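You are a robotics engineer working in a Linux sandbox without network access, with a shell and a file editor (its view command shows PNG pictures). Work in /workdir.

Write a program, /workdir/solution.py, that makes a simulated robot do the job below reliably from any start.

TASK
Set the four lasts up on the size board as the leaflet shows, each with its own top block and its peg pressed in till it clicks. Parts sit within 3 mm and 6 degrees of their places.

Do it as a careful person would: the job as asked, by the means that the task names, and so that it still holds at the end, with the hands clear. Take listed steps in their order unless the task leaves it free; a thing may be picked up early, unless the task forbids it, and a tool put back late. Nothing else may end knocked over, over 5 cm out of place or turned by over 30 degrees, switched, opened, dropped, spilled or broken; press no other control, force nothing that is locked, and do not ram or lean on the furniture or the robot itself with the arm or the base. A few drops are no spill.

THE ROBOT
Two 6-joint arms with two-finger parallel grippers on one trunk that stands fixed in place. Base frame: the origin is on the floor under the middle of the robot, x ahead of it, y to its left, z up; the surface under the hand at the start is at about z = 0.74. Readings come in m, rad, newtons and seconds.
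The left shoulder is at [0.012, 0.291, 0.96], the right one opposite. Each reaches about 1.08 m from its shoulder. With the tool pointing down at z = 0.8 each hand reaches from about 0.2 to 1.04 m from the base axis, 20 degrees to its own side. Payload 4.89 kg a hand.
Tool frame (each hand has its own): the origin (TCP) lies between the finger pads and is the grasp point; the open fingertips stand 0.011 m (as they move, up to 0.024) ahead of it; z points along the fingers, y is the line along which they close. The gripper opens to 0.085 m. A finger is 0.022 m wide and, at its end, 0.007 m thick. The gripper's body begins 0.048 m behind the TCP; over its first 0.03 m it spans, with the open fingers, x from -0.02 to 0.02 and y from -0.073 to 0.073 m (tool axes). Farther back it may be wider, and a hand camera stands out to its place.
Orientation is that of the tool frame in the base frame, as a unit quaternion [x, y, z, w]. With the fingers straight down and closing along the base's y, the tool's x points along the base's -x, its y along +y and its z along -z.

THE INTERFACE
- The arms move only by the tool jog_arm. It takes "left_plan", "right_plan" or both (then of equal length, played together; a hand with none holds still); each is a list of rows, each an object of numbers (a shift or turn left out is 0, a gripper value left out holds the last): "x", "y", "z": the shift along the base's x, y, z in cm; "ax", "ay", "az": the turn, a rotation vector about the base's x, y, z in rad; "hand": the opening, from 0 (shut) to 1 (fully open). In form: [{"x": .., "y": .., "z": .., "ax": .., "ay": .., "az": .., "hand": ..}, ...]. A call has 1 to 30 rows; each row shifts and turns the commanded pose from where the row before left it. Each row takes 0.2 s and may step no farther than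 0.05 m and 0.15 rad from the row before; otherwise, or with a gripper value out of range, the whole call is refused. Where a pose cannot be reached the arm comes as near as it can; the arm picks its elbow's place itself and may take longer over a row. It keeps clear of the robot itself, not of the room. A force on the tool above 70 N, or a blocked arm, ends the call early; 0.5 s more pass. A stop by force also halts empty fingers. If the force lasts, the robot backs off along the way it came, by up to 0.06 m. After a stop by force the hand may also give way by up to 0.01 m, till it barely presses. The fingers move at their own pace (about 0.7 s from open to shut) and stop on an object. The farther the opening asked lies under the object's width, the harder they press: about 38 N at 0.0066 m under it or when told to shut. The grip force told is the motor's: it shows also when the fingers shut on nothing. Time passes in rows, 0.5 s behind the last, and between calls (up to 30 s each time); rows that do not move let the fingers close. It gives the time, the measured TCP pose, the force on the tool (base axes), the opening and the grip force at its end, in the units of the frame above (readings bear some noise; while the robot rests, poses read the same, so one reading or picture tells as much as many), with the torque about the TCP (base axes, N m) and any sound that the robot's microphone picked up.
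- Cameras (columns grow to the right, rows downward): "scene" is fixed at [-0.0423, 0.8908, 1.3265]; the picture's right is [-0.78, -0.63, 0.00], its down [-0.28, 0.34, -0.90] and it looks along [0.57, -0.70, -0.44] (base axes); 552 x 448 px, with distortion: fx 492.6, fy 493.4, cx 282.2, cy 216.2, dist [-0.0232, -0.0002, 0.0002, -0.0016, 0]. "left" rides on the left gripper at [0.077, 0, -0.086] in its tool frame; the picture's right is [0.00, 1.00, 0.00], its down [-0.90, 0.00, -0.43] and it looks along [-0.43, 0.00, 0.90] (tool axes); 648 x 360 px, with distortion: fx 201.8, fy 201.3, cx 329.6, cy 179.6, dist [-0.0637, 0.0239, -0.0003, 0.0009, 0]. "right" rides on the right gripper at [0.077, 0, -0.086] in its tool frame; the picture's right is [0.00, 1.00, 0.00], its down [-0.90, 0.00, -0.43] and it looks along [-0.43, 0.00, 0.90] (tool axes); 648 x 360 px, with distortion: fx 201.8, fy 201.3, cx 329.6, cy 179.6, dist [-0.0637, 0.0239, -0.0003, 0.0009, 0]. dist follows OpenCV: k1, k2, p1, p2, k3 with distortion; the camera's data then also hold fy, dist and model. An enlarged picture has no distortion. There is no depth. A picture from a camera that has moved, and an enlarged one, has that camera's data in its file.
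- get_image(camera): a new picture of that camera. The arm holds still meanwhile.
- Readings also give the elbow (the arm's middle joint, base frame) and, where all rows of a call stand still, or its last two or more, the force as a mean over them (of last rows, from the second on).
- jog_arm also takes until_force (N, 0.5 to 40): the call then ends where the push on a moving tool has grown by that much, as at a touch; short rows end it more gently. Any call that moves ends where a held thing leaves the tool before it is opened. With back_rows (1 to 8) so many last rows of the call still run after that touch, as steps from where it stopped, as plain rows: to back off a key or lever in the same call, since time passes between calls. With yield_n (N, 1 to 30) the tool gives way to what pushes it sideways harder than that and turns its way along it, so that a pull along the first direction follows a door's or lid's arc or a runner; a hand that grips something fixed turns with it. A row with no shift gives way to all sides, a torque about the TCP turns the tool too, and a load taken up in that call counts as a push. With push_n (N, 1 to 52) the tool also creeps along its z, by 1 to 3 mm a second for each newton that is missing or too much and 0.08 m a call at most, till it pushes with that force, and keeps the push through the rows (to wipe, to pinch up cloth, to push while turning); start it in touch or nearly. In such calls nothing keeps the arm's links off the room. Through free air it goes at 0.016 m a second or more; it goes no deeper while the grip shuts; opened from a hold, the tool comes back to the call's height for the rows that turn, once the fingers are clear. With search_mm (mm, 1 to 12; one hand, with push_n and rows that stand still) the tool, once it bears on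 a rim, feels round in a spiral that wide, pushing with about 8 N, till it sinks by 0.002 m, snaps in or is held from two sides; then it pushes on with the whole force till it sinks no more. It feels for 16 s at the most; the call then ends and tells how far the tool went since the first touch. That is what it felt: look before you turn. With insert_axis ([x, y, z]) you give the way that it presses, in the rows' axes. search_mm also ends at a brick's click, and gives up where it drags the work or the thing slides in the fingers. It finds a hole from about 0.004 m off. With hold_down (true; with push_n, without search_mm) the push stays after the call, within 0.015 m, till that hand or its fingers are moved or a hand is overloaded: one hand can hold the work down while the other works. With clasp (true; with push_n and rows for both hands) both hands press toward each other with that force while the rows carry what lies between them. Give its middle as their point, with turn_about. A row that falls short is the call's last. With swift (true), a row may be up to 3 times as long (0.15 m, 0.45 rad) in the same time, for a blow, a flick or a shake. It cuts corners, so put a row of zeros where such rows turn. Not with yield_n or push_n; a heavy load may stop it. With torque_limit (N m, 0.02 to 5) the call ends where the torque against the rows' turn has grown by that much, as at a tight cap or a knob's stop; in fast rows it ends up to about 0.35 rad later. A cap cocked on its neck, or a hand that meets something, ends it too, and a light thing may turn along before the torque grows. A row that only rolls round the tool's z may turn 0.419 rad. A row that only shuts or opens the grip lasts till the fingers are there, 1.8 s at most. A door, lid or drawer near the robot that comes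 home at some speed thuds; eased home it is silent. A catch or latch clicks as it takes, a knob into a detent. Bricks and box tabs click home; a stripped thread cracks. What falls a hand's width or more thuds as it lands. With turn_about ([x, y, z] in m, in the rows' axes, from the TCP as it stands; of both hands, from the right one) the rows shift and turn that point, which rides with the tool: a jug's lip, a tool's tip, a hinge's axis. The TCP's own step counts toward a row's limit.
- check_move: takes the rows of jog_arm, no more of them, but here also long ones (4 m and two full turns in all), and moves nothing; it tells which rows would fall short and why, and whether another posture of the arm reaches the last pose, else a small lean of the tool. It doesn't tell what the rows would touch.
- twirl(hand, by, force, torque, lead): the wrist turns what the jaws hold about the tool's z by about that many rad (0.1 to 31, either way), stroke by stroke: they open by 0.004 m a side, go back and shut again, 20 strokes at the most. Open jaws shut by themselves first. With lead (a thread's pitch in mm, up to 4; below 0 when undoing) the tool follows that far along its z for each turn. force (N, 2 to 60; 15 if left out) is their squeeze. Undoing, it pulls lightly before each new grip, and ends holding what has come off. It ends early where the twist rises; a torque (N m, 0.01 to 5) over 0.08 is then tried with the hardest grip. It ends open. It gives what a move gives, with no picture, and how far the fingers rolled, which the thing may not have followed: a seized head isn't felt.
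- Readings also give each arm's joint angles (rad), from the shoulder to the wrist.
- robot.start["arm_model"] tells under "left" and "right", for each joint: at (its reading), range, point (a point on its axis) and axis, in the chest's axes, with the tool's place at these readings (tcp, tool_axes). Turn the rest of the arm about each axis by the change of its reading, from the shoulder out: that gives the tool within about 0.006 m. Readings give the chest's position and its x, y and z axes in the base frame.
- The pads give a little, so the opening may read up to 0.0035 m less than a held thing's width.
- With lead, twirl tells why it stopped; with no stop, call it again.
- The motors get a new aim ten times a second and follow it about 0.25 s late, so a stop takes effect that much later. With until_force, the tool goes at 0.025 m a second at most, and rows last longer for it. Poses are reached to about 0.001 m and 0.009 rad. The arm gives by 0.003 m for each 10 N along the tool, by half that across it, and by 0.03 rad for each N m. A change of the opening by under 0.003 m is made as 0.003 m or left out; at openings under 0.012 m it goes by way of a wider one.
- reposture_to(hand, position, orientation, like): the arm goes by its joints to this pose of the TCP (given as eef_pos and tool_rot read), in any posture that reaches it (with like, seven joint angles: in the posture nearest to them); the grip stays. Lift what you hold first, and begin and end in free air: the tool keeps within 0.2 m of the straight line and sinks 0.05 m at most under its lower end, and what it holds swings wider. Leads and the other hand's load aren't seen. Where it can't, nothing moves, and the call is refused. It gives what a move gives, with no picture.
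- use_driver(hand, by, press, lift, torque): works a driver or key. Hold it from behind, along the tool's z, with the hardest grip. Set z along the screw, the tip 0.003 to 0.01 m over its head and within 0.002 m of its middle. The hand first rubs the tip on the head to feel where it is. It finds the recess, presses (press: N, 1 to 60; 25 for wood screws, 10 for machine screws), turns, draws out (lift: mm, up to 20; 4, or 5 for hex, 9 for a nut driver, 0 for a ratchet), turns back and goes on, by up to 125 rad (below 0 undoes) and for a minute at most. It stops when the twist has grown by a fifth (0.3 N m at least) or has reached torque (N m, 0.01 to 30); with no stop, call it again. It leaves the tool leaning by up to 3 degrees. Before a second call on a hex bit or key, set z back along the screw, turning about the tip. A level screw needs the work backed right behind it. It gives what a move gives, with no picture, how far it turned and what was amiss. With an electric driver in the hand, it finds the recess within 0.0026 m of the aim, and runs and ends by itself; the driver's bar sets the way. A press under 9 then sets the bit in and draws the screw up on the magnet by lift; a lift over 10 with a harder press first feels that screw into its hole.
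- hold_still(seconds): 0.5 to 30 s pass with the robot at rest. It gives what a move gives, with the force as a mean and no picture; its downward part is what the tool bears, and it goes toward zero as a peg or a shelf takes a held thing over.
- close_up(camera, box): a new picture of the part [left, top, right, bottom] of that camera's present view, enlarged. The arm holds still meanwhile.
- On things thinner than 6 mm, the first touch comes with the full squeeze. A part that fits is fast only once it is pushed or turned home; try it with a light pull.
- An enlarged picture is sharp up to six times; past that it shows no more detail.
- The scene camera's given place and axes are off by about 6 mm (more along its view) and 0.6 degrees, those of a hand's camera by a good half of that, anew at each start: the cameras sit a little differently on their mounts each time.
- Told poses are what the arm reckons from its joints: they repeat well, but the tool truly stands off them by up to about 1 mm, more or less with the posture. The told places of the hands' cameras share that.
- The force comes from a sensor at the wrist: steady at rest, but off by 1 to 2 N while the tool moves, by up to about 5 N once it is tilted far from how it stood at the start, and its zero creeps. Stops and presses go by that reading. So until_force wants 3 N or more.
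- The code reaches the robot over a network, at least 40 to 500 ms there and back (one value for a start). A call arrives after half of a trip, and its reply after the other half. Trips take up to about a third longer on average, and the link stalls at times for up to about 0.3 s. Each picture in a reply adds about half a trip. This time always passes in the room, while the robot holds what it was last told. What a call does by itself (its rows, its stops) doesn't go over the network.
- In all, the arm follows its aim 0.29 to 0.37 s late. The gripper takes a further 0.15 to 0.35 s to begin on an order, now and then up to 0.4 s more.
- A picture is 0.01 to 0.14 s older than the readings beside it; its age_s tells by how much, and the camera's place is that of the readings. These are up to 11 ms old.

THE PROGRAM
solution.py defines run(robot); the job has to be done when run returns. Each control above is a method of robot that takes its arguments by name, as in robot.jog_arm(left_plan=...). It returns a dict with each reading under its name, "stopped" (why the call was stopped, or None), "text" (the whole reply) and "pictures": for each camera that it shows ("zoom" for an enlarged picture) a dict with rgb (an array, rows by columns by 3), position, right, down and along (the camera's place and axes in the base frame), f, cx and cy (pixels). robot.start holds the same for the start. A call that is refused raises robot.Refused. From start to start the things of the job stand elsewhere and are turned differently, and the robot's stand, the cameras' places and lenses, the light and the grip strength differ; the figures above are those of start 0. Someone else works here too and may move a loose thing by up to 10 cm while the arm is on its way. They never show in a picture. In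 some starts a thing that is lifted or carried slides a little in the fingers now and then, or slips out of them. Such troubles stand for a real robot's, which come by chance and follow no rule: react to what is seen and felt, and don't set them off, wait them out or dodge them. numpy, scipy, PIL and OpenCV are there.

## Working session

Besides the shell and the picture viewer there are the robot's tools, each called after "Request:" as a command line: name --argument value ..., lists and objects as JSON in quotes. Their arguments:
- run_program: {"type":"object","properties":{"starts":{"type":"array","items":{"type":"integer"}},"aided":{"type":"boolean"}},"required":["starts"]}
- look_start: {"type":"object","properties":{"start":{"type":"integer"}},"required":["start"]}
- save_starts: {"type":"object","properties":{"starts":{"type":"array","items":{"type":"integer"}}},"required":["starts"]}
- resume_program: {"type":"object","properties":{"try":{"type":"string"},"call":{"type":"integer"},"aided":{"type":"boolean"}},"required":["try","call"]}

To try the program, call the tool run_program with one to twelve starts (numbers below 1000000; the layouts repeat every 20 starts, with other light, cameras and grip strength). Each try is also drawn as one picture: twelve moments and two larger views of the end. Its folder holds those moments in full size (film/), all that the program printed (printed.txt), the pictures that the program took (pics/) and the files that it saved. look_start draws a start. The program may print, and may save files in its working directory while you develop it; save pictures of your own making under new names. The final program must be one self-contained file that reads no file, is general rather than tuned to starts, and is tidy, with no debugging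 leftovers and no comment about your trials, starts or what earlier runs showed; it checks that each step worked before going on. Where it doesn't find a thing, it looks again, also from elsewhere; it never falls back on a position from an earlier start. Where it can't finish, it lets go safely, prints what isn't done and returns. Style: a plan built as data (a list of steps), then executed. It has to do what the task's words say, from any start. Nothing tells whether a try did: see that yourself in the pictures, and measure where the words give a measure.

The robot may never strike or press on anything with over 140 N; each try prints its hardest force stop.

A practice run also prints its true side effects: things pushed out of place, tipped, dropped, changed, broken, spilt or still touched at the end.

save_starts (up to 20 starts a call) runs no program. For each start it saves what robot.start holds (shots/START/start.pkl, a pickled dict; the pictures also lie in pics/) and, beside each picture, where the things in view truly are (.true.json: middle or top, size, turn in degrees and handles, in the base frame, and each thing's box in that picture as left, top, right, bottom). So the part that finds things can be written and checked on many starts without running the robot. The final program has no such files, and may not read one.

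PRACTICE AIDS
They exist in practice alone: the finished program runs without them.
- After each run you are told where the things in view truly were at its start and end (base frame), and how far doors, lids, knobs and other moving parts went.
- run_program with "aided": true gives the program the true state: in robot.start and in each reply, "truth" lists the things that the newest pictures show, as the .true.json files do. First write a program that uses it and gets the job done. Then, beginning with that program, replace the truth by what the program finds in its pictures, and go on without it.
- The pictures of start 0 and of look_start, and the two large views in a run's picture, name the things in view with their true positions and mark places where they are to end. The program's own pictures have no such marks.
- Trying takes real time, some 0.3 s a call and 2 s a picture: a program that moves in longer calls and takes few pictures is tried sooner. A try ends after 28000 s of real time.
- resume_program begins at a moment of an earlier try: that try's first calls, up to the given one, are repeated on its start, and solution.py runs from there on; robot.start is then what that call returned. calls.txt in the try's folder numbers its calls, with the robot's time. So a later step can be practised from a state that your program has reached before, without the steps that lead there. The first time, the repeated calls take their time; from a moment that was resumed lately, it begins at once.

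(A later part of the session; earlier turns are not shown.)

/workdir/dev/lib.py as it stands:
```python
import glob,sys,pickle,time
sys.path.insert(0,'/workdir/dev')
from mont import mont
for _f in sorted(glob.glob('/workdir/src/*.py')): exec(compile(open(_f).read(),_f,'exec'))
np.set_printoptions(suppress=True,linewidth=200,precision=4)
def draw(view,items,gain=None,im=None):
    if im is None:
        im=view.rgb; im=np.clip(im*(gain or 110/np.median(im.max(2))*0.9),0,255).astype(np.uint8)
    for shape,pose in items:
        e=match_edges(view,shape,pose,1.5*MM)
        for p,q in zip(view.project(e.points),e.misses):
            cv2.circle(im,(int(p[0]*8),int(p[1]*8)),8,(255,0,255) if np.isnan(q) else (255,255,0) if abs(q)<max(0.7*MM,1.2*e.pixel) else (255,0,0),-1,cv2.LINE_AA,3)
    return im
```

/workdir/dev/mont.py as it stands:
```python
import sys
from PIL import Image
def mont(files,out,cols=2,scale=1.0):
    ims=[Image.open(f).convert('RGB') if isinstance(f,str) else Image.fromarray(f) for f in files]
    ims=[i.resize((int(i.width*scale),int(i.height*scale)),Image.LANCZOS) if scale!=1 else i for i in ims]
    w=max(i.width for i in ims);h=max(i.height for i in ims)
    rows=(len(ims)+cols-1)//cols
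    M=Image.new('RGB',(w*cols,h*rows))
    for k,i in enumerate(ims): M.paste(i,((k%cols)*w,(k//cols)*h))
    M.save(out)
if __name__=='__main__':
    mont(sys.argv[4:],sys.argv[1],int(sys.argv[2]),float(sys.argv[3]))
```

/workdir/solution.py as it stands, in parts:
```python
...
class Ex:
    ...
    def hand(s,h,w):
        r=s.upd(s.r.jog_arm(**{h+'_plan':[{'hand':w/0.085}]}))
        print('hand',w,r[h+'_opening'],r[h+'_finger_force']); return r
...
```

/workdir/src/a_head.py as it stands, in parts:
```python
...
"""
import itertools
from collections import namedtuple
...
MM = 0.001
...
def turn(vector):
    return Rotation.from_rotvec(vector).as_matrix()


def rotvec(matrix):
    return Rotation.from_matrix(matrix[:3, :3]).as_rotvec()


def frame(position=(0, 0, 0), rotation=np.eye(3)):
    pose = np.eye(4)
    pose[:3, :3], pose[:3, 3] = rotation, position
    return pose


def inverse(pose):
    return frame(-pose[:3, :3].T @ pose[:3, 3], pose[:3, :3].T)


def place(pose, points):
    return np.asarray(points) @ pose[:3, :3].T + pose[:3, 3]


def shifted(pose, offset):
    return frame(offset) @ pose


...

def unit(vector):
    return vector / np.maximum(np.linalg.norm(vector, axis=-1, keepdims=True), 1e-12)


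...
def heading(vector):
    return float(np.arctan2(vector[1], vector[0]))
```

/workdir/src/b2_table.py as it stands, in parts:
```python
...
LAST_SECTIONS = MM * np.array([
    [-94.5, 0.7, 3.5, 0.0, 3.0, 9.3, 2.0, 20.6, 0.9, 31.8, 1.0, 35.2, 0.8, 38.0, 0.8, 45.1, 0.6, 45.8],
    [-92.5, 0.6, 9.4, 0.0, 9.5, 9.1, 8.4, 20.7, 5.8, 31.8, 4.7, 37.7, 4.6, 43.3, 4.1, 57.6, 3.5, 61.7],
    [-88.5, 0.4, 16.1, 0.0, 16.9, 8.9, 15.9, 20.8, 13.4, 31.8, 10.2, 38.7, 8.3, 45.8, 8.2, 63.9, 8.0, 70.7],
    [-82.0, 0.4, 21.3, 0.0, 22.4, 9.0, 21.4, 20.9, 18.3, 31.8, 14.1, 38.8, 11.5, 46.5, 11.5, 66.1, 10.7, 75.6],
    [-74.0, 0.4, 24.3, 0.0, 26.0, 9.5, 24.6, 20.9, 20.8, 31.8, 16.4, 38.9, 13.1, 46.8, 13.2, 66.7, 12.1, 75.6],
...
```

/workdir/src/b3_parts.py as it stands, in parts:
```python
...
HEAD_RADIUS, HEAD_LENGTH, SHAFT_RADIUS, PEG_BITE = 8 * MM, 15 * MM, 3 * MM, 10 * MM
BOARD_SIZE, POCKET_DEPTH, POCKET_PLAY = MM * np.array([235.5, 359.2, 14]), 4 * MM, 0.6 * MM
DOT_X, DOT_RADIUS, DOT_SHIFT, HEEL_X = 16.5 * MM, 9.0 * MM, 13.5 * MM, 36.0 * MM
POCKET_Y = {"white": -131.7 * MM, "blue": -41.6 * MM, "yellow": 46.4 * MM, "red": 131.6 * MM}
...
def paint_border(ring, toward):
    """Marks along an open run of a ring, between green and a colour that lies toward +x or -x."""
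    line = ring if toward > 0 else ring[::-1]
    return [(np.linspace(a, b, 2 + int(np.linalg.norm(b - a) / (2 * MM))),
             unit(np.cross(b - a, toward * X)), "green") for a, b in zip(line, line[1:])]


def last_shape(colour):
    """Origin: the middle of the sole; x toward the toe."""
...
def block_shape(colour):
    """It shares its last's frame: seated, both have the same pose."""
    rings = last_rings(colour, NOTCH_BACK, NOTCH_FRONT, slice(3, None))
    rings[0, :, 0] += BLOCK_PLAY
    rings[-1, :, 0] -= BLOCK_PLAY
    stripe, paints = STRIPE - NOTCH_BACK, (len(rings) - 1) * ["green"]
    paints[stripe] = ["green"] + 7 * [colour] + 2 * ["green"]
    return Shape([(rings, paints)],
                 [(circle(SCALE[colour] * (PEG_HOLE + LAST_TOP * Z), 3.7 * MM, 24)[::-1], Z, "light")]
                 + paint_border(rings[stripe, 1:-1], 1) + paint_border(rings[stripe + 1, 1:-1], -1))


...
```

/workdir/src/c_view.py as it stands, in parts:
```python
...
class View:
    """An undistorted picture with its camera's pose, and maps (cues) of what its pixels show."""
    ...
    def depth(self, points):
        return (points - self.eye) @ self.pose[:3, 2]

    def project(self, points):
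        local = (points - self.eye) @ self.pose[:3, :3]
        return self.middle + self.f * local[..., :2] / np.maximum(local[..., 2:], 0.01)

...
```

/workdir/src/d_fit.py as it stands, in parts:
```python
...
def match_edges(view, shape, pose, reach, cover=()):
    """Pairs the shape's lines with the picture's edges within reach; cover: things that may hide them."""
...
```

View /workdir/pics/a.png

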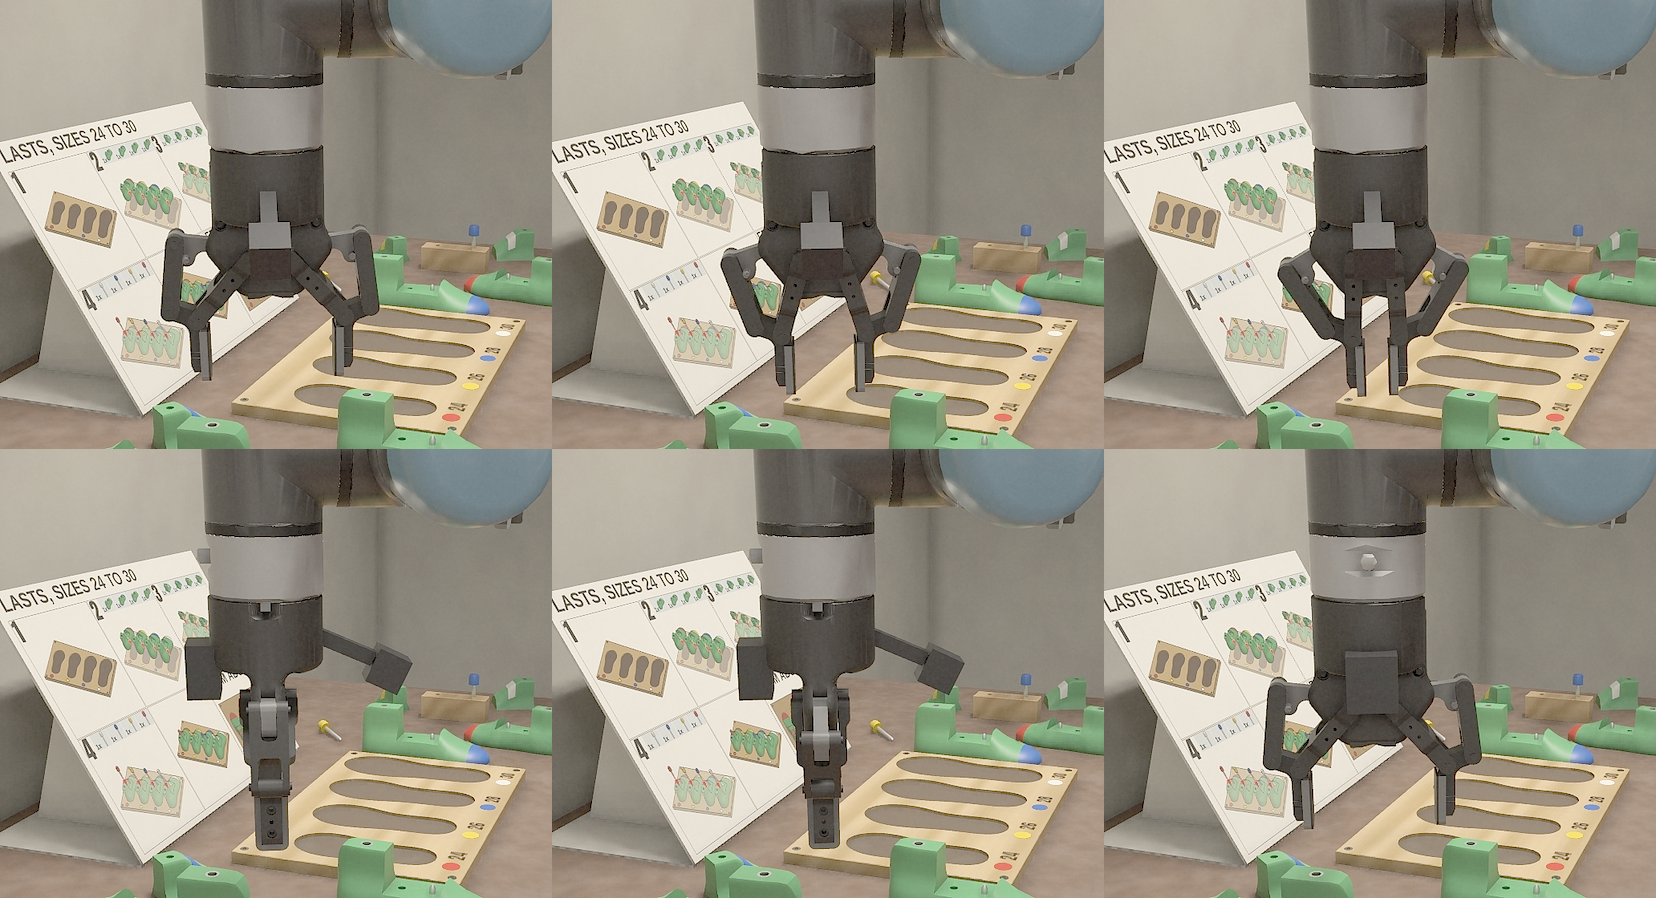

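View /workdir/pics/b.png

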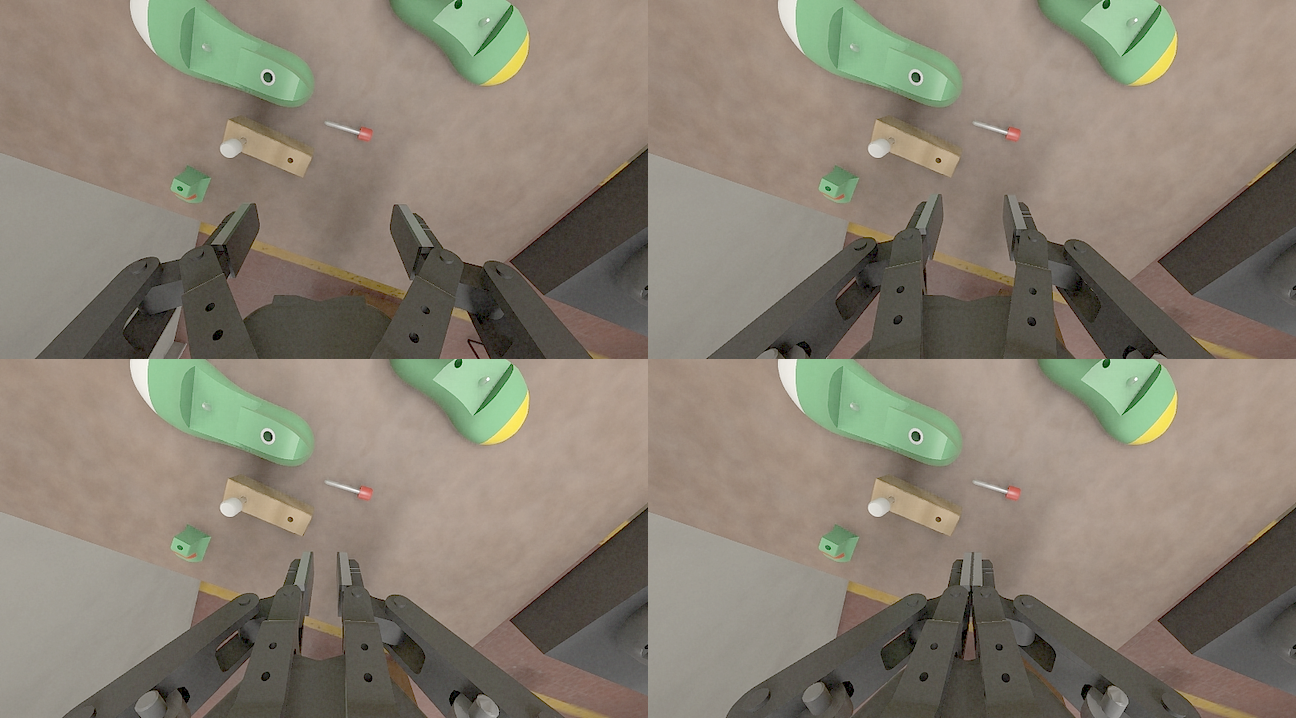

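```bash
cd /workdir && cat > src/b4_hand.py <<'EOF'
DOWN = np.diag([-1.0, 1.0, -1.0])
FULL_OPENING, PAD_HALF_WIDTH = 85 * MM, 11 * MM


def fingertip(opening):
    """How far the fingertips stand ahead of the TCP."""
    return 0.011 + 0.0546 * (np.sqrt(1 - ((opening / 2 - 0.0052) / 0.05715) ** 2) - 0.757)


def hand_boxes(opening):
    """The hand as boxes (low corner, high corner) in the tool frame, from the fingertips back."""
    gap, tip = opening / 2 / MM, fingertip(opening) / MM
    finger = [(11, gap, gap + 7, tip - 38, tip),
              (8, gap + 7, gap + 13.5, tip - 38, tip - 5),
              (19.5, gap - 1, gap + 14, tip - 52, tip - 38),
              (14, gap + 14, gap + 32, tip - 56, tip - 36),
              (14, gap / 2 + 22, 0.6 * gap + 48, -48, tip - 52),
              (19.5, 0.75 * gap - 3, 0.8 * gap + 15, -48, tip - 52)]
    boxes = [box for half, near, far, back, front in finger
             for box in (((-half, near, back), (half, far, front)), ((-half, -far, back), (half, -near, front)))]
    boxes += [((-20, -73, -82), (20, 73, -48)), ((-39, -42, -200), (39, 42, -78)),
              ((-55, -18, -122), (-30, 18, -76)), ((39, -15, -125), (101, 15, -80))]
    return MM * np.array(boxes)
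EOF
cat > dev/handviz.py <<'EOF'
exec(open('dev/lib.py').read())
L=pickle.load(open('runs/006_start4/log.pkl','rb'))
g=lambda im:(255*(im/255.)**0.45).astype(np.uint8)
cal=pickle.load(open('dev/cal1.pkl','rb'))
def ov(l,off=(0,0),S=1.5):
    v=View(l['pic']); im=cv2.resize(g(l['pic']['rgb']),None,fx=S,fy=S,interpolation=cv2.INTER_CUBIC); T=frame(l['p'],l['R'])
    for lo,hi in hand_boxes(max(l['w'],0)):
        c=np.array(list(itertools.product(*zip(lo,hi))))
        if v.depth(place(T,c)).min()<0.02: continue
        px=(v.project(place(T,c))+off+0.5)*S-0.5
        for i in range(8):
            for k in (1,2,4):
                if not i&k: cv2.line(im,tuple(np.int32(px[i])),tuple(np.int32(px[i|k])),(255,0,0),1,cv2.LINE_AA)
    return im
S=[l for l in L if l['tag']!='own']
off=eval(sys.argv[1])
mont([ov(S[i],off)[100:,180:680] for i in (0,1,2,4,5,6)],'pics/a.png',3,1.0)
mont([ov(l,S=1) for l in L if l['tag']=='own'],'pics/b.png',2,1.0)
EOF
python3 dev/handviz.py "(0,0)"
```

```text
(no output)
```

View /workdir/pics/a.png

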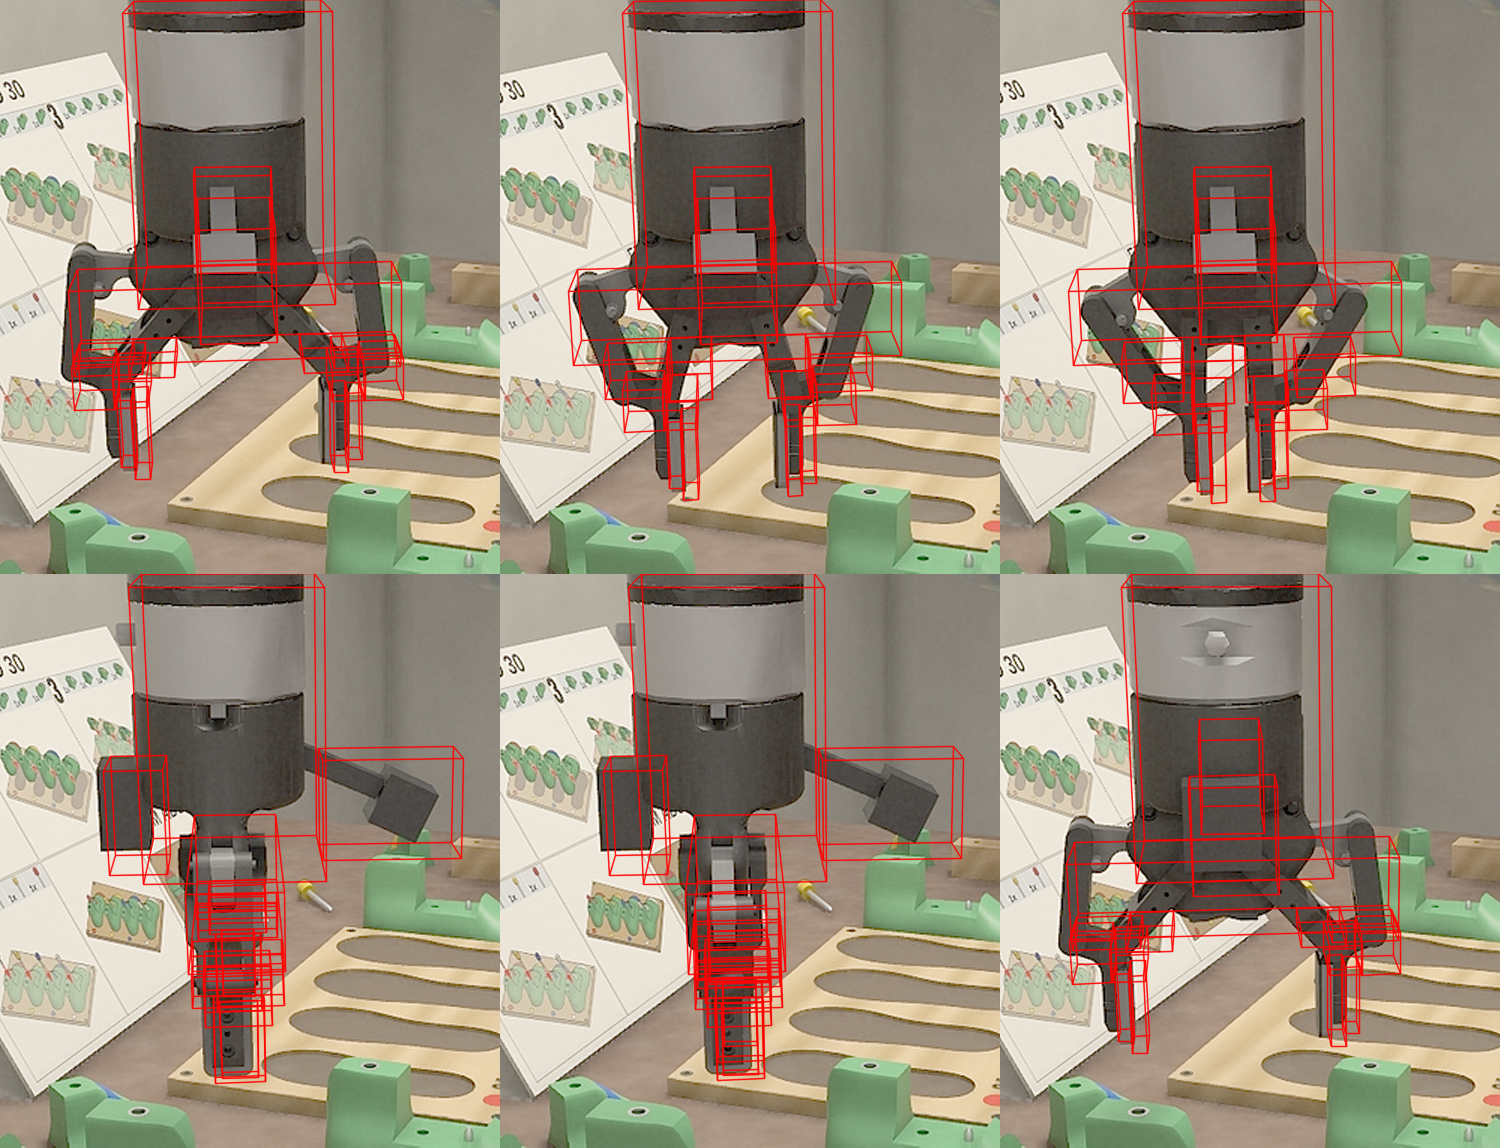

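View /workdir/pics/b.png

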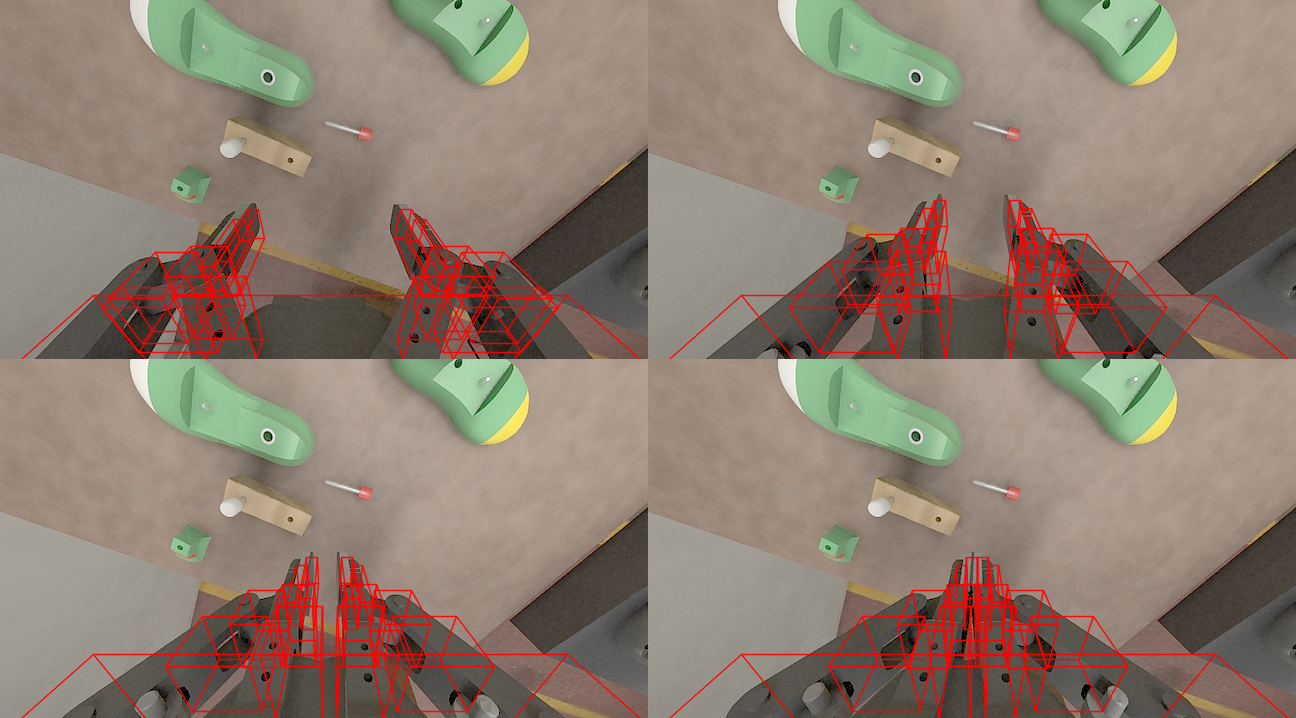

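```bash
cd /workdir && cat dev/fitmodel.py | head -40; cat dev/cal1.py; python3 - <<'EOF'
import re
p='src/b3_parts.py'; s=open(p).read()
s=s.replace('''    line = ring if toward > 0 else ring[::-1]
    return [(np.linspace(a, b, 2 + int(np.linalg.norm(b - a) / (2 * MM))),
             unit(np.cross(b - a, toward * X)), "green") for a, b in zip(line, line[1:])]''','''    line = ring[::-toward]
    return [(np.linspace(a, b, 2 + int(np.linalg.norm(b - a) / (2 * MM))),
             unit(np.cross(toward * X, b - a)), "green") for a, b in zip(line, line[1:])]''')
open(p,'w').write(s)
p='src/b4_hand.py'; s=open(p).read()
s=s.replace('''    boxes += [((-20, -73, -82), (20, 73, -48)), ((-39, -42, -200), (39, 42, -78)),
              ((-55, -18, -122), (-30, 18, -76)), ((39, -15, -125), (101, 15, -80))]''','''    boxes += [((-20, -73, -100), (20, 73, -48)), ((-39, -42, -200), (39, 42, -98)),
              ((-55, -18, -124), (-30, 18, -79)), ((39, -14, -125), (99, 14, -82))]''')
open(p,'w').write(s)
EOF
```

```text
import sys; sys.path.insert(0,'dev')
for f in ['a_head','b_shape','c_view']: exec(open(f'src/{f}.py').read())
import pickle
from mont import mont
from scipy.interpolate import PchipInterpolator as PI
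import scipy.sparse as sp
C=pickle.load(open('dev/cal1.pkl','rb'))
LOG=[l for f in ['003','005'] for l in pickle.load(open(f'runs/{f}_start0/log.pkl','rb')) if l['tag'] in('last','block')]
for l in LOG:
    x=C['X'][l['h']]; l['v']=View(l['pic'],frame(x[:3],turn(x[3:6])))
    dark=cv2.morphologyEx(((l['v'].rgb.max(2)<32)&(l['v'].cue('green')<0.2)).astype(np.uint8),cv2.MORPH_OPEN,np.ones((15,15)))
    l['v'].blind=cv2.dilate(dark,np.ones((9,9)))
SEAT=31.75
xs=np.array([-94.5,-92.5,-88.5,-82,-74,-64,-51,-37.8,-26,-17,-12.5,-6.6,3.8,14,24.6,35,46,58,70,79,86,91.5,94.5])
# outline from the pocket
ox=[-94.5,-92.5,-88.5,-82,-74,-64,-51,-37.8,-20,0,14,24.6,35,46,58,70,79,86,91.5,94.5]
ow=[5,10,16,22,25.8,27.3,27.4,27.2,27.6,30,33.3,35.4,36.6,36.7,35,31.5,26.7,20.5,12.5,4]
oc=[0,0,0,0,0,0.2,0.8,1.4,2.1,2.4,1.8,1.2,0.6,0,-0.6,-1.2,-1.7,-2,-2.2,-2.3]
W=PI(ox,ow)(xs); YC=PI(ox,oc)(xs)
H=np.interp(xs,[-94.5,-92.5,-88.5,-82,-17,-12.5,-6.6,3.8,14,24.6,35,46,58,70,79,86,91.5,94.5],[52,67,74,75.6,75.6,74.3,70.3,62.5,55,47.8,41,36,31.6,28,24.8,21.3,17,12.5])
rows=[]
for x,w,yc,h in zip(xs,W,YC,H):
    if x<24.7:
        ws=np.interp(x,[-94.5,-88.5,-82,-74,-64,-37.8,-17,0,14,24.6],[4.5,13.5,18,21,22.2,22,22.3,23.3,25,26.3]); wn=np.interp(x,[-94.5,-88.5,-82,-74,-64,-37.8,-17,0,24.6],[4,8.5,11,12.3,13,12.7,12.4,11.5,8])
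        t=np.clip((x+14)/38,0,1); a=np.array([[.55,.17],[.14,.35],[.08,.8]])*(1-t)+np.array([[.84,.35],[.6,.68],[.3,.92]])*t
        pr=[(.8*w,0),(.94*w,3.5),(w,10),(w*.72+ws*.28,21),(ws,SEAT)]+[(wn+(ws-wn)*p,SEAT+(h-SEAT)*q) for p,q in a]+[(wn,h)]
    else:
        z0=np.interp(x,[58,79,94.5],[0,2,7]); hh=h-z0
        pr=[(w*p,z0+hh*q) for p,q in [(.8,0),(.94,.09),(1,.26),(.93,.48),(.78,.68),(.66,.79),(.52,.89),(.36,.96),(.2,1)]]
    rows.append(np.r_[x,yc,np.ravel(pr)])
T0=np.array(rows); iA=7;iB=14;iC=18;iS=11
def sub(T,rows,js): return [section_ring(np.r_[T[i,:2],T[i,2:].reshape(-1,2)[js].ravel()]) for i in rows]
def rings_last(T):
    return [sub(T,range(0,iA+1),slice(None)),sub(T,range(iA,iB+1),slice(0,5)),sub(T,range(iB,len(T)),slice(None))]
def rings_block(T):
    r=np.array(sub(T,range(iA,iB+1),slice(4,None))); r[0,:,0]+=0.64; r[-1,:,0]-=0.64
    return [r]
def verts(T,kind):
    return np.concatenate([np.reshape(r,(-1,3)) for r in (rings_last(T) if kind=='last' else rings_block(T))])*MM*(1 if kind=='last' else 176/189)
def shape(T,kind):
import pickle,numpy as np,cv2,sys
from scipy.spatial.transform import Rotation as Rot
from scipy.optimize import least_squares
V=[l for f in ['003','005'] for l in pickle.load(open(f'runs/{f}_start0/log.pkl','rb')) if l['tag']!='full']
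c0=pickle.load(open('dev/cal0.pkl','rb'))
def cam(v,x):
    p=v['pic']; R=np.stack([p['right'],p['down'],p['along']],1); R=Rot.from_matrix(R).as_matrix()
    return p['position']+R@x[:3], R@Rot.from_rotvec(x[3:6]).as_matrix(),p
def proj(v,x,X):
    c,R,p=cam(v,x); q=(X-c)@R
    return np.array([p['cx'],p['cy']])+p['f']*(1+(x[6] if len(x)>6 else 0))*q[...,:2]/q[...,2:],q[...,2]
def refine(rgb,c,r0,dark):
    im=cv2.GaussianBlur(rgb.astype(np.float32),(0,0),0.7)
    c=np.array(c,float)
    if not (r0*1.3<c[0]<647-r0*1.3 and r0*1.3<c[1]<358-r0*1.3): return None
    for it in range(4):
        pts=[]
        for a in np.linspace(0,2*np.pi,48,endpoint=False):
            r=np.arange(0.5,r0*(2.0 if it<2 else 1.4),0.125); P=(c+np.outer(r,[np.cos(a),np.sin(a)])).astype(np.float32)
            v=cv2.remap(im,P[None,:,0],P[None,:,1],cv2.INTER_CUBIC)[0]
            from scipy.ndimage import gaussian_filter1d as gf
            d=gf(v,4,axis=0,order=1)
            g=d[:,1] if dark else np.linalg.norm(d,axis=1)
            k=np.argmax(g>0.55*g.max()); k=k+np.argmax(g[k:k+16]); pts.append(P[k])
        pts=np.array(pts); e=cv2.fitEllipse(pts); c=np.array(e[0])
        if not np.all(np.abs(c)<1000): return None
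    a=np.radians(e[2]); q=(pts-c)@np.array([[np.cos(a),-np.sin(a)],[np.sin(a),np.cos(a)]])/(np.array(e[1])/2)
    if np.std(np.linalg.norm(q,axis=1))>0.04 or abs(max(e[1])/2/r0-1)>0.2: return None
    return c,e[1]
dia={'th':.008,'ph':.0072,'bh':.0078,'d0':.0193,'d1':.0193,'d2':.0193,'d3':.0193}
X={'left':np.r_[c0['x'],0],'right':np.r_[0,0,0,0,0,0,0.]}
pts={n:c0['pts'][n] for n in dia}; names=list(dia)
for rnd in range(3):
    obs=[]
    for i,v in enumerate(V):
        for n in names:
            if {'last':n in('th','ph'),'block':n=='bh','board':n[0]=='d','peg':False}[v['tag']]:
                u,d=proj(v,X[v['h']],pts[n]); r=refine(v['pic']['rgb'],u,dia[n]/2*v['pic']['f']/d,n[0]!='d')
                if r: obs.append((i,n,r[0],max(r[1])))
    FS=float(sys.argv[1]) if len(sys.argv)>1 else 0
    def res(z):
        r=[]
        for i,n,c,_ in obs:
            k=names.index(n); x=z[:7] if V[i]['h']=='left' else z[7:14]; u,d=proj(V[i],x,z[14+3*k:17+3*k]); r.append((u-c)*0.25/V[i]['pic']['f']*1000)
        return np.r_[np.concatenate(r),z[6]*(1e5 if not FS else 1),z[13]*(1e5 if not FS else 1)]
    s=least_squares(res,np.r_[X['left'],X['right'],np.concatenate([pts[n] for n in names])],x_scale=1e-3,loss='soft_l1',f_scale=0.4)
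    X={'left':s.x[:7],'right':s.x[7:14]}; pts={n:s.x[14+3*k:17+3*k] for k,n in enumerate(names)}
if __name__=='__main__':
    sd=np.sqrt(np.diag(np.linalg.inv(s.jac.T@s.jac)))*np.sqrt(np.mean(s.fun**2))
    for h,o in (('left',0),('right',7)): print(h,'mount mm',np.round(X[h][:3]*1000,2),np.round(sd[o:o+3]*1000,2),'deg',np.round(np.degrees(X[h][3:6]),3),'f',X[h][6],sum(V[o[0]]['h']==h for o in obs))
    print('rms mm',np.sqrt(np.mean(s.fun**2)))
    for k,n in enumerate(names):
        d=[o[3]*proj(V[o[0]],X[V[o[0]]['h']],pts[n])[1]/V[o[0]]['pic']['f']*1000 for o in obs if o[1]==n]
        print(n,np.round(pts[n],4),'dia',np.round(np.median(d),2), np.round([np.hypot(*s.fun[2*j:2*j+2]) for j,o in enumerate(obs) if o[1]==n],1))
    if not FS: pickle.dump(dict(X=X,pts=pts),open('dev/cal1.pkl','wb'))
```

```bash
cd /workdir && cat > dev/marks.py <<'EOF'
exec(open('dev/lib.py').read())
C=pickle.load(open('dev/cal1.pkl','rb'))
LOG=[l for f in ['003','005'] for l in pickle.load(open(f'runs/{f}_start0/log.pkl','rb')) if l['tag'] in('last','block')]
for l in LOG:
    x=C['X'][l['h']]; v=l['v']=View(l['pic'],frame(x[:3],turn(x[3:6]))); v.tool=frame(l['p'],l['R']); v.fingers=hand_boxes(0.085)[:-3]
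for tag,shape,pose in (('last',last_shape('white'),frame((0.481,0.445,0.74),turn(Z*np.radians(-14)))),('block',block_shape('blue'),None)):
    V=[l['v'] for l in LOG if l['tag']==tag]
    if pose is None:
        R=turn(Z*np.radians(-154)); mid=(shape.points.min(0)+shape.points.max(0))/2
        pose=frame(np.array([0.669,0.58,0.74])-R@[mid[0],mid[1],shape.points[:,2].min()],R)
    f=fit(shape,pose,V); print(tag,f.score,f.seen,f.pose[:3,3],np.degrees(heading(f.pose[:3,0])))
    rec={}
    for v in V:
        e=match_edges(v,shape,f.pose,3*MM); loc=place(inverse(f.pose),e.points)/SCALE['white' if tag=='last' else 'blue']
        sl=e.slopes@f.pose[:3,0]
        for xr in ([LAST_SECTIONS[TOE_CAP,0]] if tag=='last' else LAST_SECTIONS[[STRIPE,STRIPE+1],0]):
            k=(abs(loc[:,0]-xr)<1e-5)&(abs(sl)>0.6)
            for p,m,s in zip(loc[k],e.misses[k],sl[k]): rec.setdefault((round(xr*1000,1),int(p[2]*1000//5*5)),[]).append(m/s*1000)
    for k in sorted(rec): a=np.array(rec[k]); print(k,len(a),np.isnan(a).mean().round(2),np.nanmedian(a).round(2),np.nanstd(a).round(2))
    mont([draw(v,[(shape,f.pose)]) for v in V[::max(1,len(V)//4)][:4]],'pics/%s.png'%('a' if tag=='last' else 'b'),2)
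EOF
python3 dev/marks.py 2>&1 | grep -v Warn
```

```text
  for k in sorted(rec): a=np.array(rec[k]); print(k,len(a),np.isnan(a).mean().round(2),np.nanmedian(a).round(2),np.nanstd(a).round(2))
  var = nanvar(a, axis=axis, dtype=dtype, out=out, ddof=ddof,
last 0.7897026831036983 0.9603064066852368 [0.481  0.445  0.7404] -14.002605474424815
(np.float64(70.0), 0) 5 0.2 -2.46 0.56
(np.float64(70.0), 5) 22 0.45 -2.55 0.63
(np.float64(70.0), 10) 36 0.53 -2.52 0.59
(np.float64(70.0), 15) 144 0.49 -3.01 0.55
(np.float64(70.0), 20) 249 0.61 -3.0 0.39
(np.float64(70.0), 25) 381 0.7 -3.46 0.39
block 0.8776382580817526 0.9765196973649882 [0.6627 0.5785 0.711 ] -154.76430903651595
(np.float64(-6.6), 40) 42 1.0 nan nan
(np.float64(-6.6), 45) 37 0.32 0.82 1.16
(np.float64(-6.6), 50) 18 0.06 -0.13 0.33
(np.float64(-6.6), 55) 27 0.0 -0.14 0.33
(np.float64(-6.6), 60) 18 0.0 -0.12 0.33
(np.float64(-6.6), 65) 36 0.0 -0.06 0.27
(np.float64(-6.6), 70) 192 0.0 -0.04 0.29
(np.float64(3.8), 40) 42 0.95 -1.21 2.39
(np.float64(3.8), 45) 38 0.29 1.05 0.27
(np.float64(3.8), 50) 31 0.0 0.97 0.27
(np.float64(3.8), 55) 44 0.0 1.0 0.35
(np.float64(3.8), 60) 224 0.01 1.0 0.32
```

```bash
cd /workdir && python3 - <<'EOF'
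exec(open('dev/lib.py').read())
from scipy.interpolate import PchipInterpolator as PI
T=LAST_SECTIONS/MM; f=PI(T[:,0],T)
xs=T[:,0].copy(); xs[18]=66.3; xs[12]=4.9; xs[11]=-6.7; xs[17]=56; xs[19]=77
T2=f(xs)
s=open('src/b2_table.py').read().split('\n')
out=s[:3]+['    ['+', '.join('%.1f'%v for v in r)+'],' for r in T2]+['])','']
open('src/b2_table.py','w').write('\n'.join(out))
p='src/b3_parts.py'; s=open(p).read()
s=s.replace('paints[stripe] = ["green"] + 7 * [colour] + 2 * ["green"]','paints[stripe] = 2 * ["green"] + 5 * [colour] + 3 * ["green"]')
s=s.replace('rings[stripe, 1:-1]','rings[stripe, 2:-2]').replace('rings[stripe + 1, 1:-1]','rings[stripe + 1, 2:-2]')
s=s.replace('4 * MM, 0.6 * MM\nDOT_X, DOT_RADIUS, DOT_SHIFT, HEEL_X = 16.5 * MM, 9.0 * MM, 13.5 * MM, 36.0 * MM','4 * MM, 0.5 * MM\nDOT_X, DOT_RADIUS, DOT_SHIFT, HEEL_X = 16.7 * MM, 9.0 * MM, 13.5 * MM, 35.8 * MM')
open(p,'w').write(s)
EOF
python3 dev/marks.py 2>&1 | grep -v Warn
```

```text
last 0.9391462306993642 0.959895379250218 [0.4811 0.445  0.7404] -13.982697869365989
(np.float64(66.3), 0) 8 0.0 0.6 0.3
(np.float64(66.3), 5) 16 0.0 0.66 0.63
(np.float64(66.3), 10) 36 0.0 0.22 0.52
(np.float64(66.3), 15) 144 0.0 0.24 0.53
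(np.float64(66.3), 20) 207 0.0 0.17 0.41
(np.float64(66.3), 25) 423 0.0 0.07 0.46
block 0.9853314527503526 0.9747044267253231 [0.6628 0.5785 0.711 ] -154.7469480175076
(np.float64(-6.7), 45) 9 0.11 0.34 1.02
(np.float64(-6.7), 50) 18 0.06 -0.01 0.32
(np.float64(-6.7), 55) 27 0.0 -0.06 0.34
(np.float64(-6.7), 60) 18 0.0 -0.03 0.31
(np.float64(-6.7), 65) 36 0.0 0.06 0.27
(np.float64(-6.7), 70) 192 0.0 0.08 0.26
(np.float64(4.9), 45) 12 0.0 0.07 0.24
(np.float64(4.9), 50) 24 0.0 0.09 0.25
(np.float64(4.9), 55) 46 0.0 0.03 0.25
(np.float64(4.9), 60) 224 0.0 -0.02 0.28
```

View /workdir/pics/a.png

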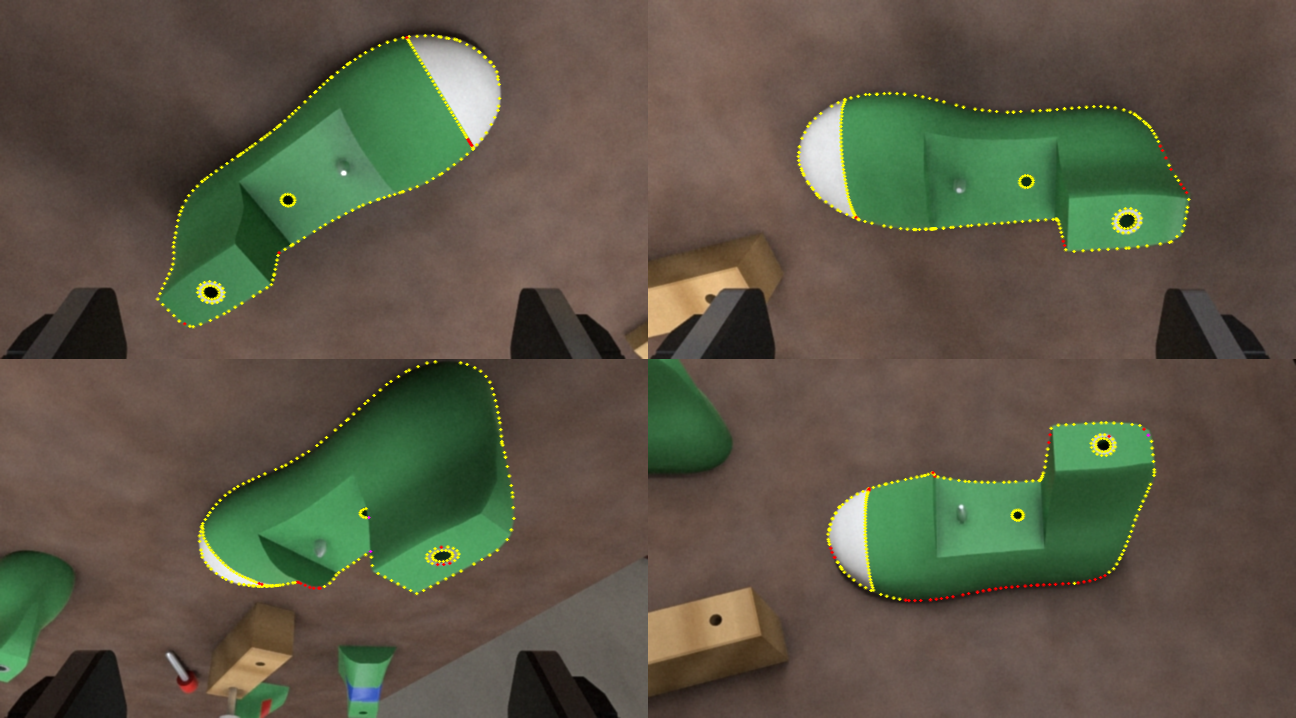

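```bash
cd /workdir && cat > src/b4_hand.py <<'EOF'
DOWN = np.diag([-1.0, 1.0, -1.0])
FULL_OPENING, PAD_HALF_WIDTH = 85 * MM, 11 * MM


def fingertip(opening):
    """How far the fingertips stand ahead of the TCP."""
    return 0.011 + 0.0546 * (np.sqrt(1 - ((opening / 2 - 0.0052) / 0.05715) ** 2) - 0.757)


def finger_boxes(opening):
    """The fingers and the palm as boxes (low corner, high corner) in the tool frame."""
    gap, tip = opening / 2 / MM, fingertip(opening) / MM
    finger = [(11, gap, gap + 7, tip - 38, tip),
              (8, gap + 7, gap + 13.5, tip - 38, tip - 5),
              (19.5, gap - 1, gap + 14, tip - 52, tip - 38),
              (14, gap + 14, gap + 32, tip - 56, tip - 36),
              (14, gap / 2 + 22, 0.6 * gap + 48, -48, tip - 52),
              (19.5, 0.75 * gap - 3, 0.8 * gap + 15, -48, tip - 52)]
    return MM * np.array([box for half, near, far, back, front in finger for box in (
        ((-half, near, back), (half, far, front)), ((-half, -far, back), (half, -near, front)))]
        + [((-20, -73, -100), (20, 73, -48))])


BODY_BOXES = MM * np.array([((-39, -42, -300), (39, 42, -98)), ((-55, -18, -124), (-30, 18, -79)),
                            ((39, -14, -125), (99, 14, -82))])
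WRIST_BALL = 0.065 * unit(np.array([step for step in itertools.product(range(-2, 3), repeat=3) if any(step)]))


def box_points(low, high, spacing):
    axes = [np.linspace(a, b, 2 + int((b - a) / spacing)) for a, b in zip(low, high)]
    grid = np.stack(np.meshgrid(*axes), axis=-1).reshape(-1, 3)
    return grid[(np.isclose(grid, low) | np.isclose(grid, high)).any(axis=1)]


@functools.lru_cache(maxsize=None)
def hand_points(opening):
    """Points on the hand's surface, in the tool frame."""
    boxes = np.concatenate([finger_boxes(opening), BODY_BOXES])
    return np.vstack([box_points(low, high, 6 * MM if high[2] > 0 else 14 * MM) for low, high in boxes])
EOF
sed -i 's/^import itertools/import functools\nimport itertools/' src/a_head.py
cat > src/e_arm.py <<'EOF'
# ---------------------------------------------------------------- one arm

class Setback(Exception):
    """Something did not go as planned; the step is to be looked at and tried again."""


ROLL_LIMIT, STRETCH_LIMIT = 2.9, 0.985
ROW_SHIFT, ROW_TURN, MOST_ROWS = 0.045, 0.14, 30


class Arm:
    """An arm with its hand and hand camera: where it is, what it can reach, and its plain moves."""

    def __init__(self, robot, side):
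        self.robot, self.side, self.outward = robot, side, 1 if side == "left" else -1
        model = robot.start["arm_model"][side]
        joints, across = np.add(model["point"], robot.start["chest position"]), np.array(model["axis"][1])
        self.base, self.offset = joints[0], (joints[6] - joints[0]) @ across
        self.span = np.linalg.norm(np.cross(np.diff(joints[[1, 3, 4]], axis=0), across), axis=1).sum()
        self.wrist_link = np.linalg.norm(joints[6] - joints[5])
        self.tool_link = np.linalg.norm(np.subtract(model["point"][6], model["tcp"]))
        self.note(robot.start)
        self.wide = View(robot.start["pictures"][side])
        self.lens_readings = [inverse(self.pose) @ self.wide.told]
        self.mount, self.balance = np.eye(4), np.ones(3)

    def note(self, reply):
        self.reply = reply
        self.pose = frame(reply[self.side + "_eef_pos"], Rotation.from_quat(reply[self.side + "_tool_rot"]).as_matrix())
        self.opening = max(reply[self.side + "_opening"], 0)
        self.force = np.array(reply.get(self.side + "_mean force", reply[self.side + "_contact_force"]))

    # reach

    def wrist(self, position, axis):
        """The wrist's centre, the direction of the link that leads to it, and the elbow's axis."""
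        centre = position - self.tool_link * axis
        out = (centre - self.base)[:2]
        azimuth = heading(out) - np.arcsin(np.clip(self.offset / np.linalg.norm(out), -1, 1))
        across = np.array([-np.sin(azimuth), np.cos(azimuth), 0])
        return centre, unit(np.cross(axis, across)), across

    def wrist_corners(self, pose):
        centre, ahead, across = self.wrist(pose[:3, 3], pose[:3, 2])
        return centre - self.wrist_link * ahead - np.outer([0, 0.5, 1], self.offset * across)

    def roll(self, pose):
        ahead = self.wrist(pose[:3, 3], pose[:3, 2])[1]
        return np.arctan2(-ahead @ pose[:3, 1], -ahead @ pose[:3, 0])

    def rolled(self, position, axis, roll):
        ahead = self.wrist(position, axis)[1]
        x = -np.cos(roll) * ahead - np.sin(roll) * np.cross(ahead, axis)
        return frame(position, np.stack([x, np.cross(axis, x), axis], axis=1))

    def stretch(self, pose):
        return np.linalg.norm(self.wrist_corners(pose)[-1] - self.base) / self.span

    def reaches(self, pose):
        return 0.25 < self.stretch(pose) < STRETCH_LIMIT and abs(self.roll(pose)) < ROLL_LIMIT and pose[2, 2] < -0.4

    def line(self, start, end, shift=ROW_SHIFT):
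        """Poses from start (left out) to end, a row apart, with the wrist rolling within its range."""
        rolls, count = (self.roll(start), self.roll(end)), 0
        while True:
            count += 1 + count // 6
            poses = [self.rolled(start[:3, 3] * (1 - part) + end[:3, 3] * part,
                                 unit(start[:3, 2] * (1 - part) + end[:3, 2] * part),
                                 rolls[0] * (1 - part) + rolls[1] * part) for part in np.linspace(0, 1, count + 1)]
            steps = np.array([difference(a, b) for a, b in zip(poses, poses[1:])])
            if np.all(np.linalg.norm(steps.reshape(-1, 2, 3), axis=2) <= (shift, ROW_TURN)):
                return poses[1:]

    # moves

    def jog(self, rows, **options):
        """Plays the rows; tells whether something stopped the hand."""
        for first in range(0, len(rows), MOST_ROWS):
            self.note(self.robot.jog_arm(**{self.side + "_plan": rows[first:first + MOST_ROWS]}, **options))
            if self.reply["stopped"]:
                return True
        return False

    def rows(self, poses):
        steps = [difference(a, b) * (100, 100, 100, 1, 1, 1) for a, b in zip([self.pose] + poses, poses)]
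        return [dict(zip(("x", "y", "z", "ax", "ay", "az"), step.tolist())) for step in steps]

    def go(self, *waypoints, shift=ROW_SHIFT):
        """Through free air by way of the waypoints, resting for a row at each."""
        poses = []
        for start, end in zip((self.pose,) + waypoints, waypoints):
            poses += self.line(start, end, shift) + [end]
        stopped = self.jog(self.rows(poses))
        miss = difference(self.pose, waypoints[-1])
        if stopped or np.linalg.norm(miss[:3]) > 4 * MM or np.linalg.norm(miss[3:]) > 0.04:
            raise Setback(f"the {self.side} hand did not get where it was sent ({self.reply['stopped']})")

    def feel(self, end, force, shift=5 * MM):
        """Slowly toward end; tells whether the hand touched something on the way."""
        return self.jog(self.rows(self.line(self.pose, end, shift)), until_force=force)

    def open_to(self, opening):
        self.jog([{"hand": float(np.clip(opening / FULL_OPENING, 0, 1))}])

    # camera

    @property
    def lens(self):
        """The camera's told pose in the tool frame, as the mean of the readings."""
        readings = np.array(self.lens_readings)
        return frame(readings[:, :3, 3].mean(axis=0), Rotation.from_matrix(readings[:, :3, :3]).mean().as_matrix())

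    def viewpoint(self, target, distance, bearing, lean=0.0):
        """The pose that shows the target clear of the fingers; the camera is on the side opposite to bearing."""
        tool = frame(rotation=turn(bearing * Z) @ turn(-lean * Y) @ DOWN)
        camera = tool @ self.lens
        return shifted(tool, target - camera[:3, 3] - distance * camera[:3, :3] @ unit(np.array([0, -0.3, 1])))

    def picture(self, points):
        """An enlarged picture of the part of the view that holds the points."""
        self.wide.pose = self.pose @ self.lens @ self.mount
        pixels = np.clip(self.wide.project(points), 0, self.wide.size)
        low, high = pixels.min(axis=0), pixels.max(axis=0)
        half = self.wide.size * np.clip(((high - low) / self.wide.size).max(), 1 / 6, 1) / 2
        middle = np.clip((low + high) / 2, half, self.wide.size - half)
        reply = self.robot.close_up(camera=self.side, box=np.r_[middle - half, middle + half].round(1).tolist())
        view = View(reply["pictures"]["zoom"], self.mount, self.balance)
        self.lens_readings.append(inverse(self.pose) @ view.told)
        self.pose = view.tool = view.told @ inverse(self.lens)
        view.fingers = finger_boxes(self.opening)
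        return view
EOF
python3 - <<'EOF'
p='/workdir/src/a_head.py'; s=open(p).read()
s=s.replace('''def unit(vector):''','''def difference(start, end):
    """The shift and the turn from one pose to another, in the base frame."""
    return np.r_[end[:3, 3] - start[:3, 3], rotvec(end[:3, :3] @ start[:3, :3].T)]


def unit(vector):''')
open(p,'w').write(s)
EOF
cat > dev/build.py <<'EOF'
import glob,sys
parts=[open(f).read().strip('\n') for f in sorted(glob.glob('/workdir/src/*.py'))]+[open(f).read().strip('\n') for f in sys.argv[1:]]
open('/workdir/solution.py','w').write('\n\n\n'.join(parts)+'\n')
EOF
cat > dev/x1.py <<'EOF'
import pickle,time
def run(robot):
    np.set_printoptions(suppress=True,precision=4,linewidth=200)
    t0=time.time()
    a=Arm(robot,'left')
    for box in ([200,50,400,250],[250,0,350,360],[0,100,648,200]):
        r=robot.close_up(camera='left',box=box); p=r['pictures']['zoom']; print(box,p['rgb'].shape,p['f'],p['cx'],p['cy'],p['along'],[k for k in r if k!='text'][:8])
    print('roll',a.roll(a.pose),a.reply['left_joint angles'],a.stretch(a.pose),a.span)
    T=np.array([0.63,0.04,0.754])
    for d,b,l in [(0.3,-2.6,0.3),(0.22,-1.2,0),(0.3,0,0.3),(0.22,1.2,-0.2),(0.3,2.2,0.3)]:
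        P=a.viewpoint(T,d,b,l); print(P[:3,3],a.reaches(P),a.roll(P))
        a.go(P); print(a.reply['t'],a.reply['left_joint angles'],difference(a.pose,P)*1000)
    # touch
    P=frame((0.40,0.1,0.80),DOWN); a.open_to(0); a.go(frame((0.40,0.1,0.95),DOWN),P)
    for f in (4,8):
        print(a.feel(shifted(P,-0.05*Z),f),a.reply['stopped'],a.pose[:3,3],a.force,a.reply['t']); print(a.reply['text'][:120],'...',a.reply['text'][-200:])
        a.note(robot.hold_still(seconds=0.5)); print(a.pose[:3,3],a.force,'tip',a.pose[2,3]-fingertip(0))
        a.jog([{'z':0.2}]);print(a.pose[:3,3],a.force)
        a.go(P); print(a.pose[:3,3])
    a.feel(shifted(P,-0.05*Z),4)
    a.jog([{'x':0}]*10,push_n=40); print(a.reply['stopped'],a.pose[:3,3],a.force,a.reply['t'],a.opening,a.reply['text'][-300:])
    a.go(P)
    print('real',time.time()-t0)
EOF
python3 dev/build.py dev/x1.py
```

```text
(no output)
```

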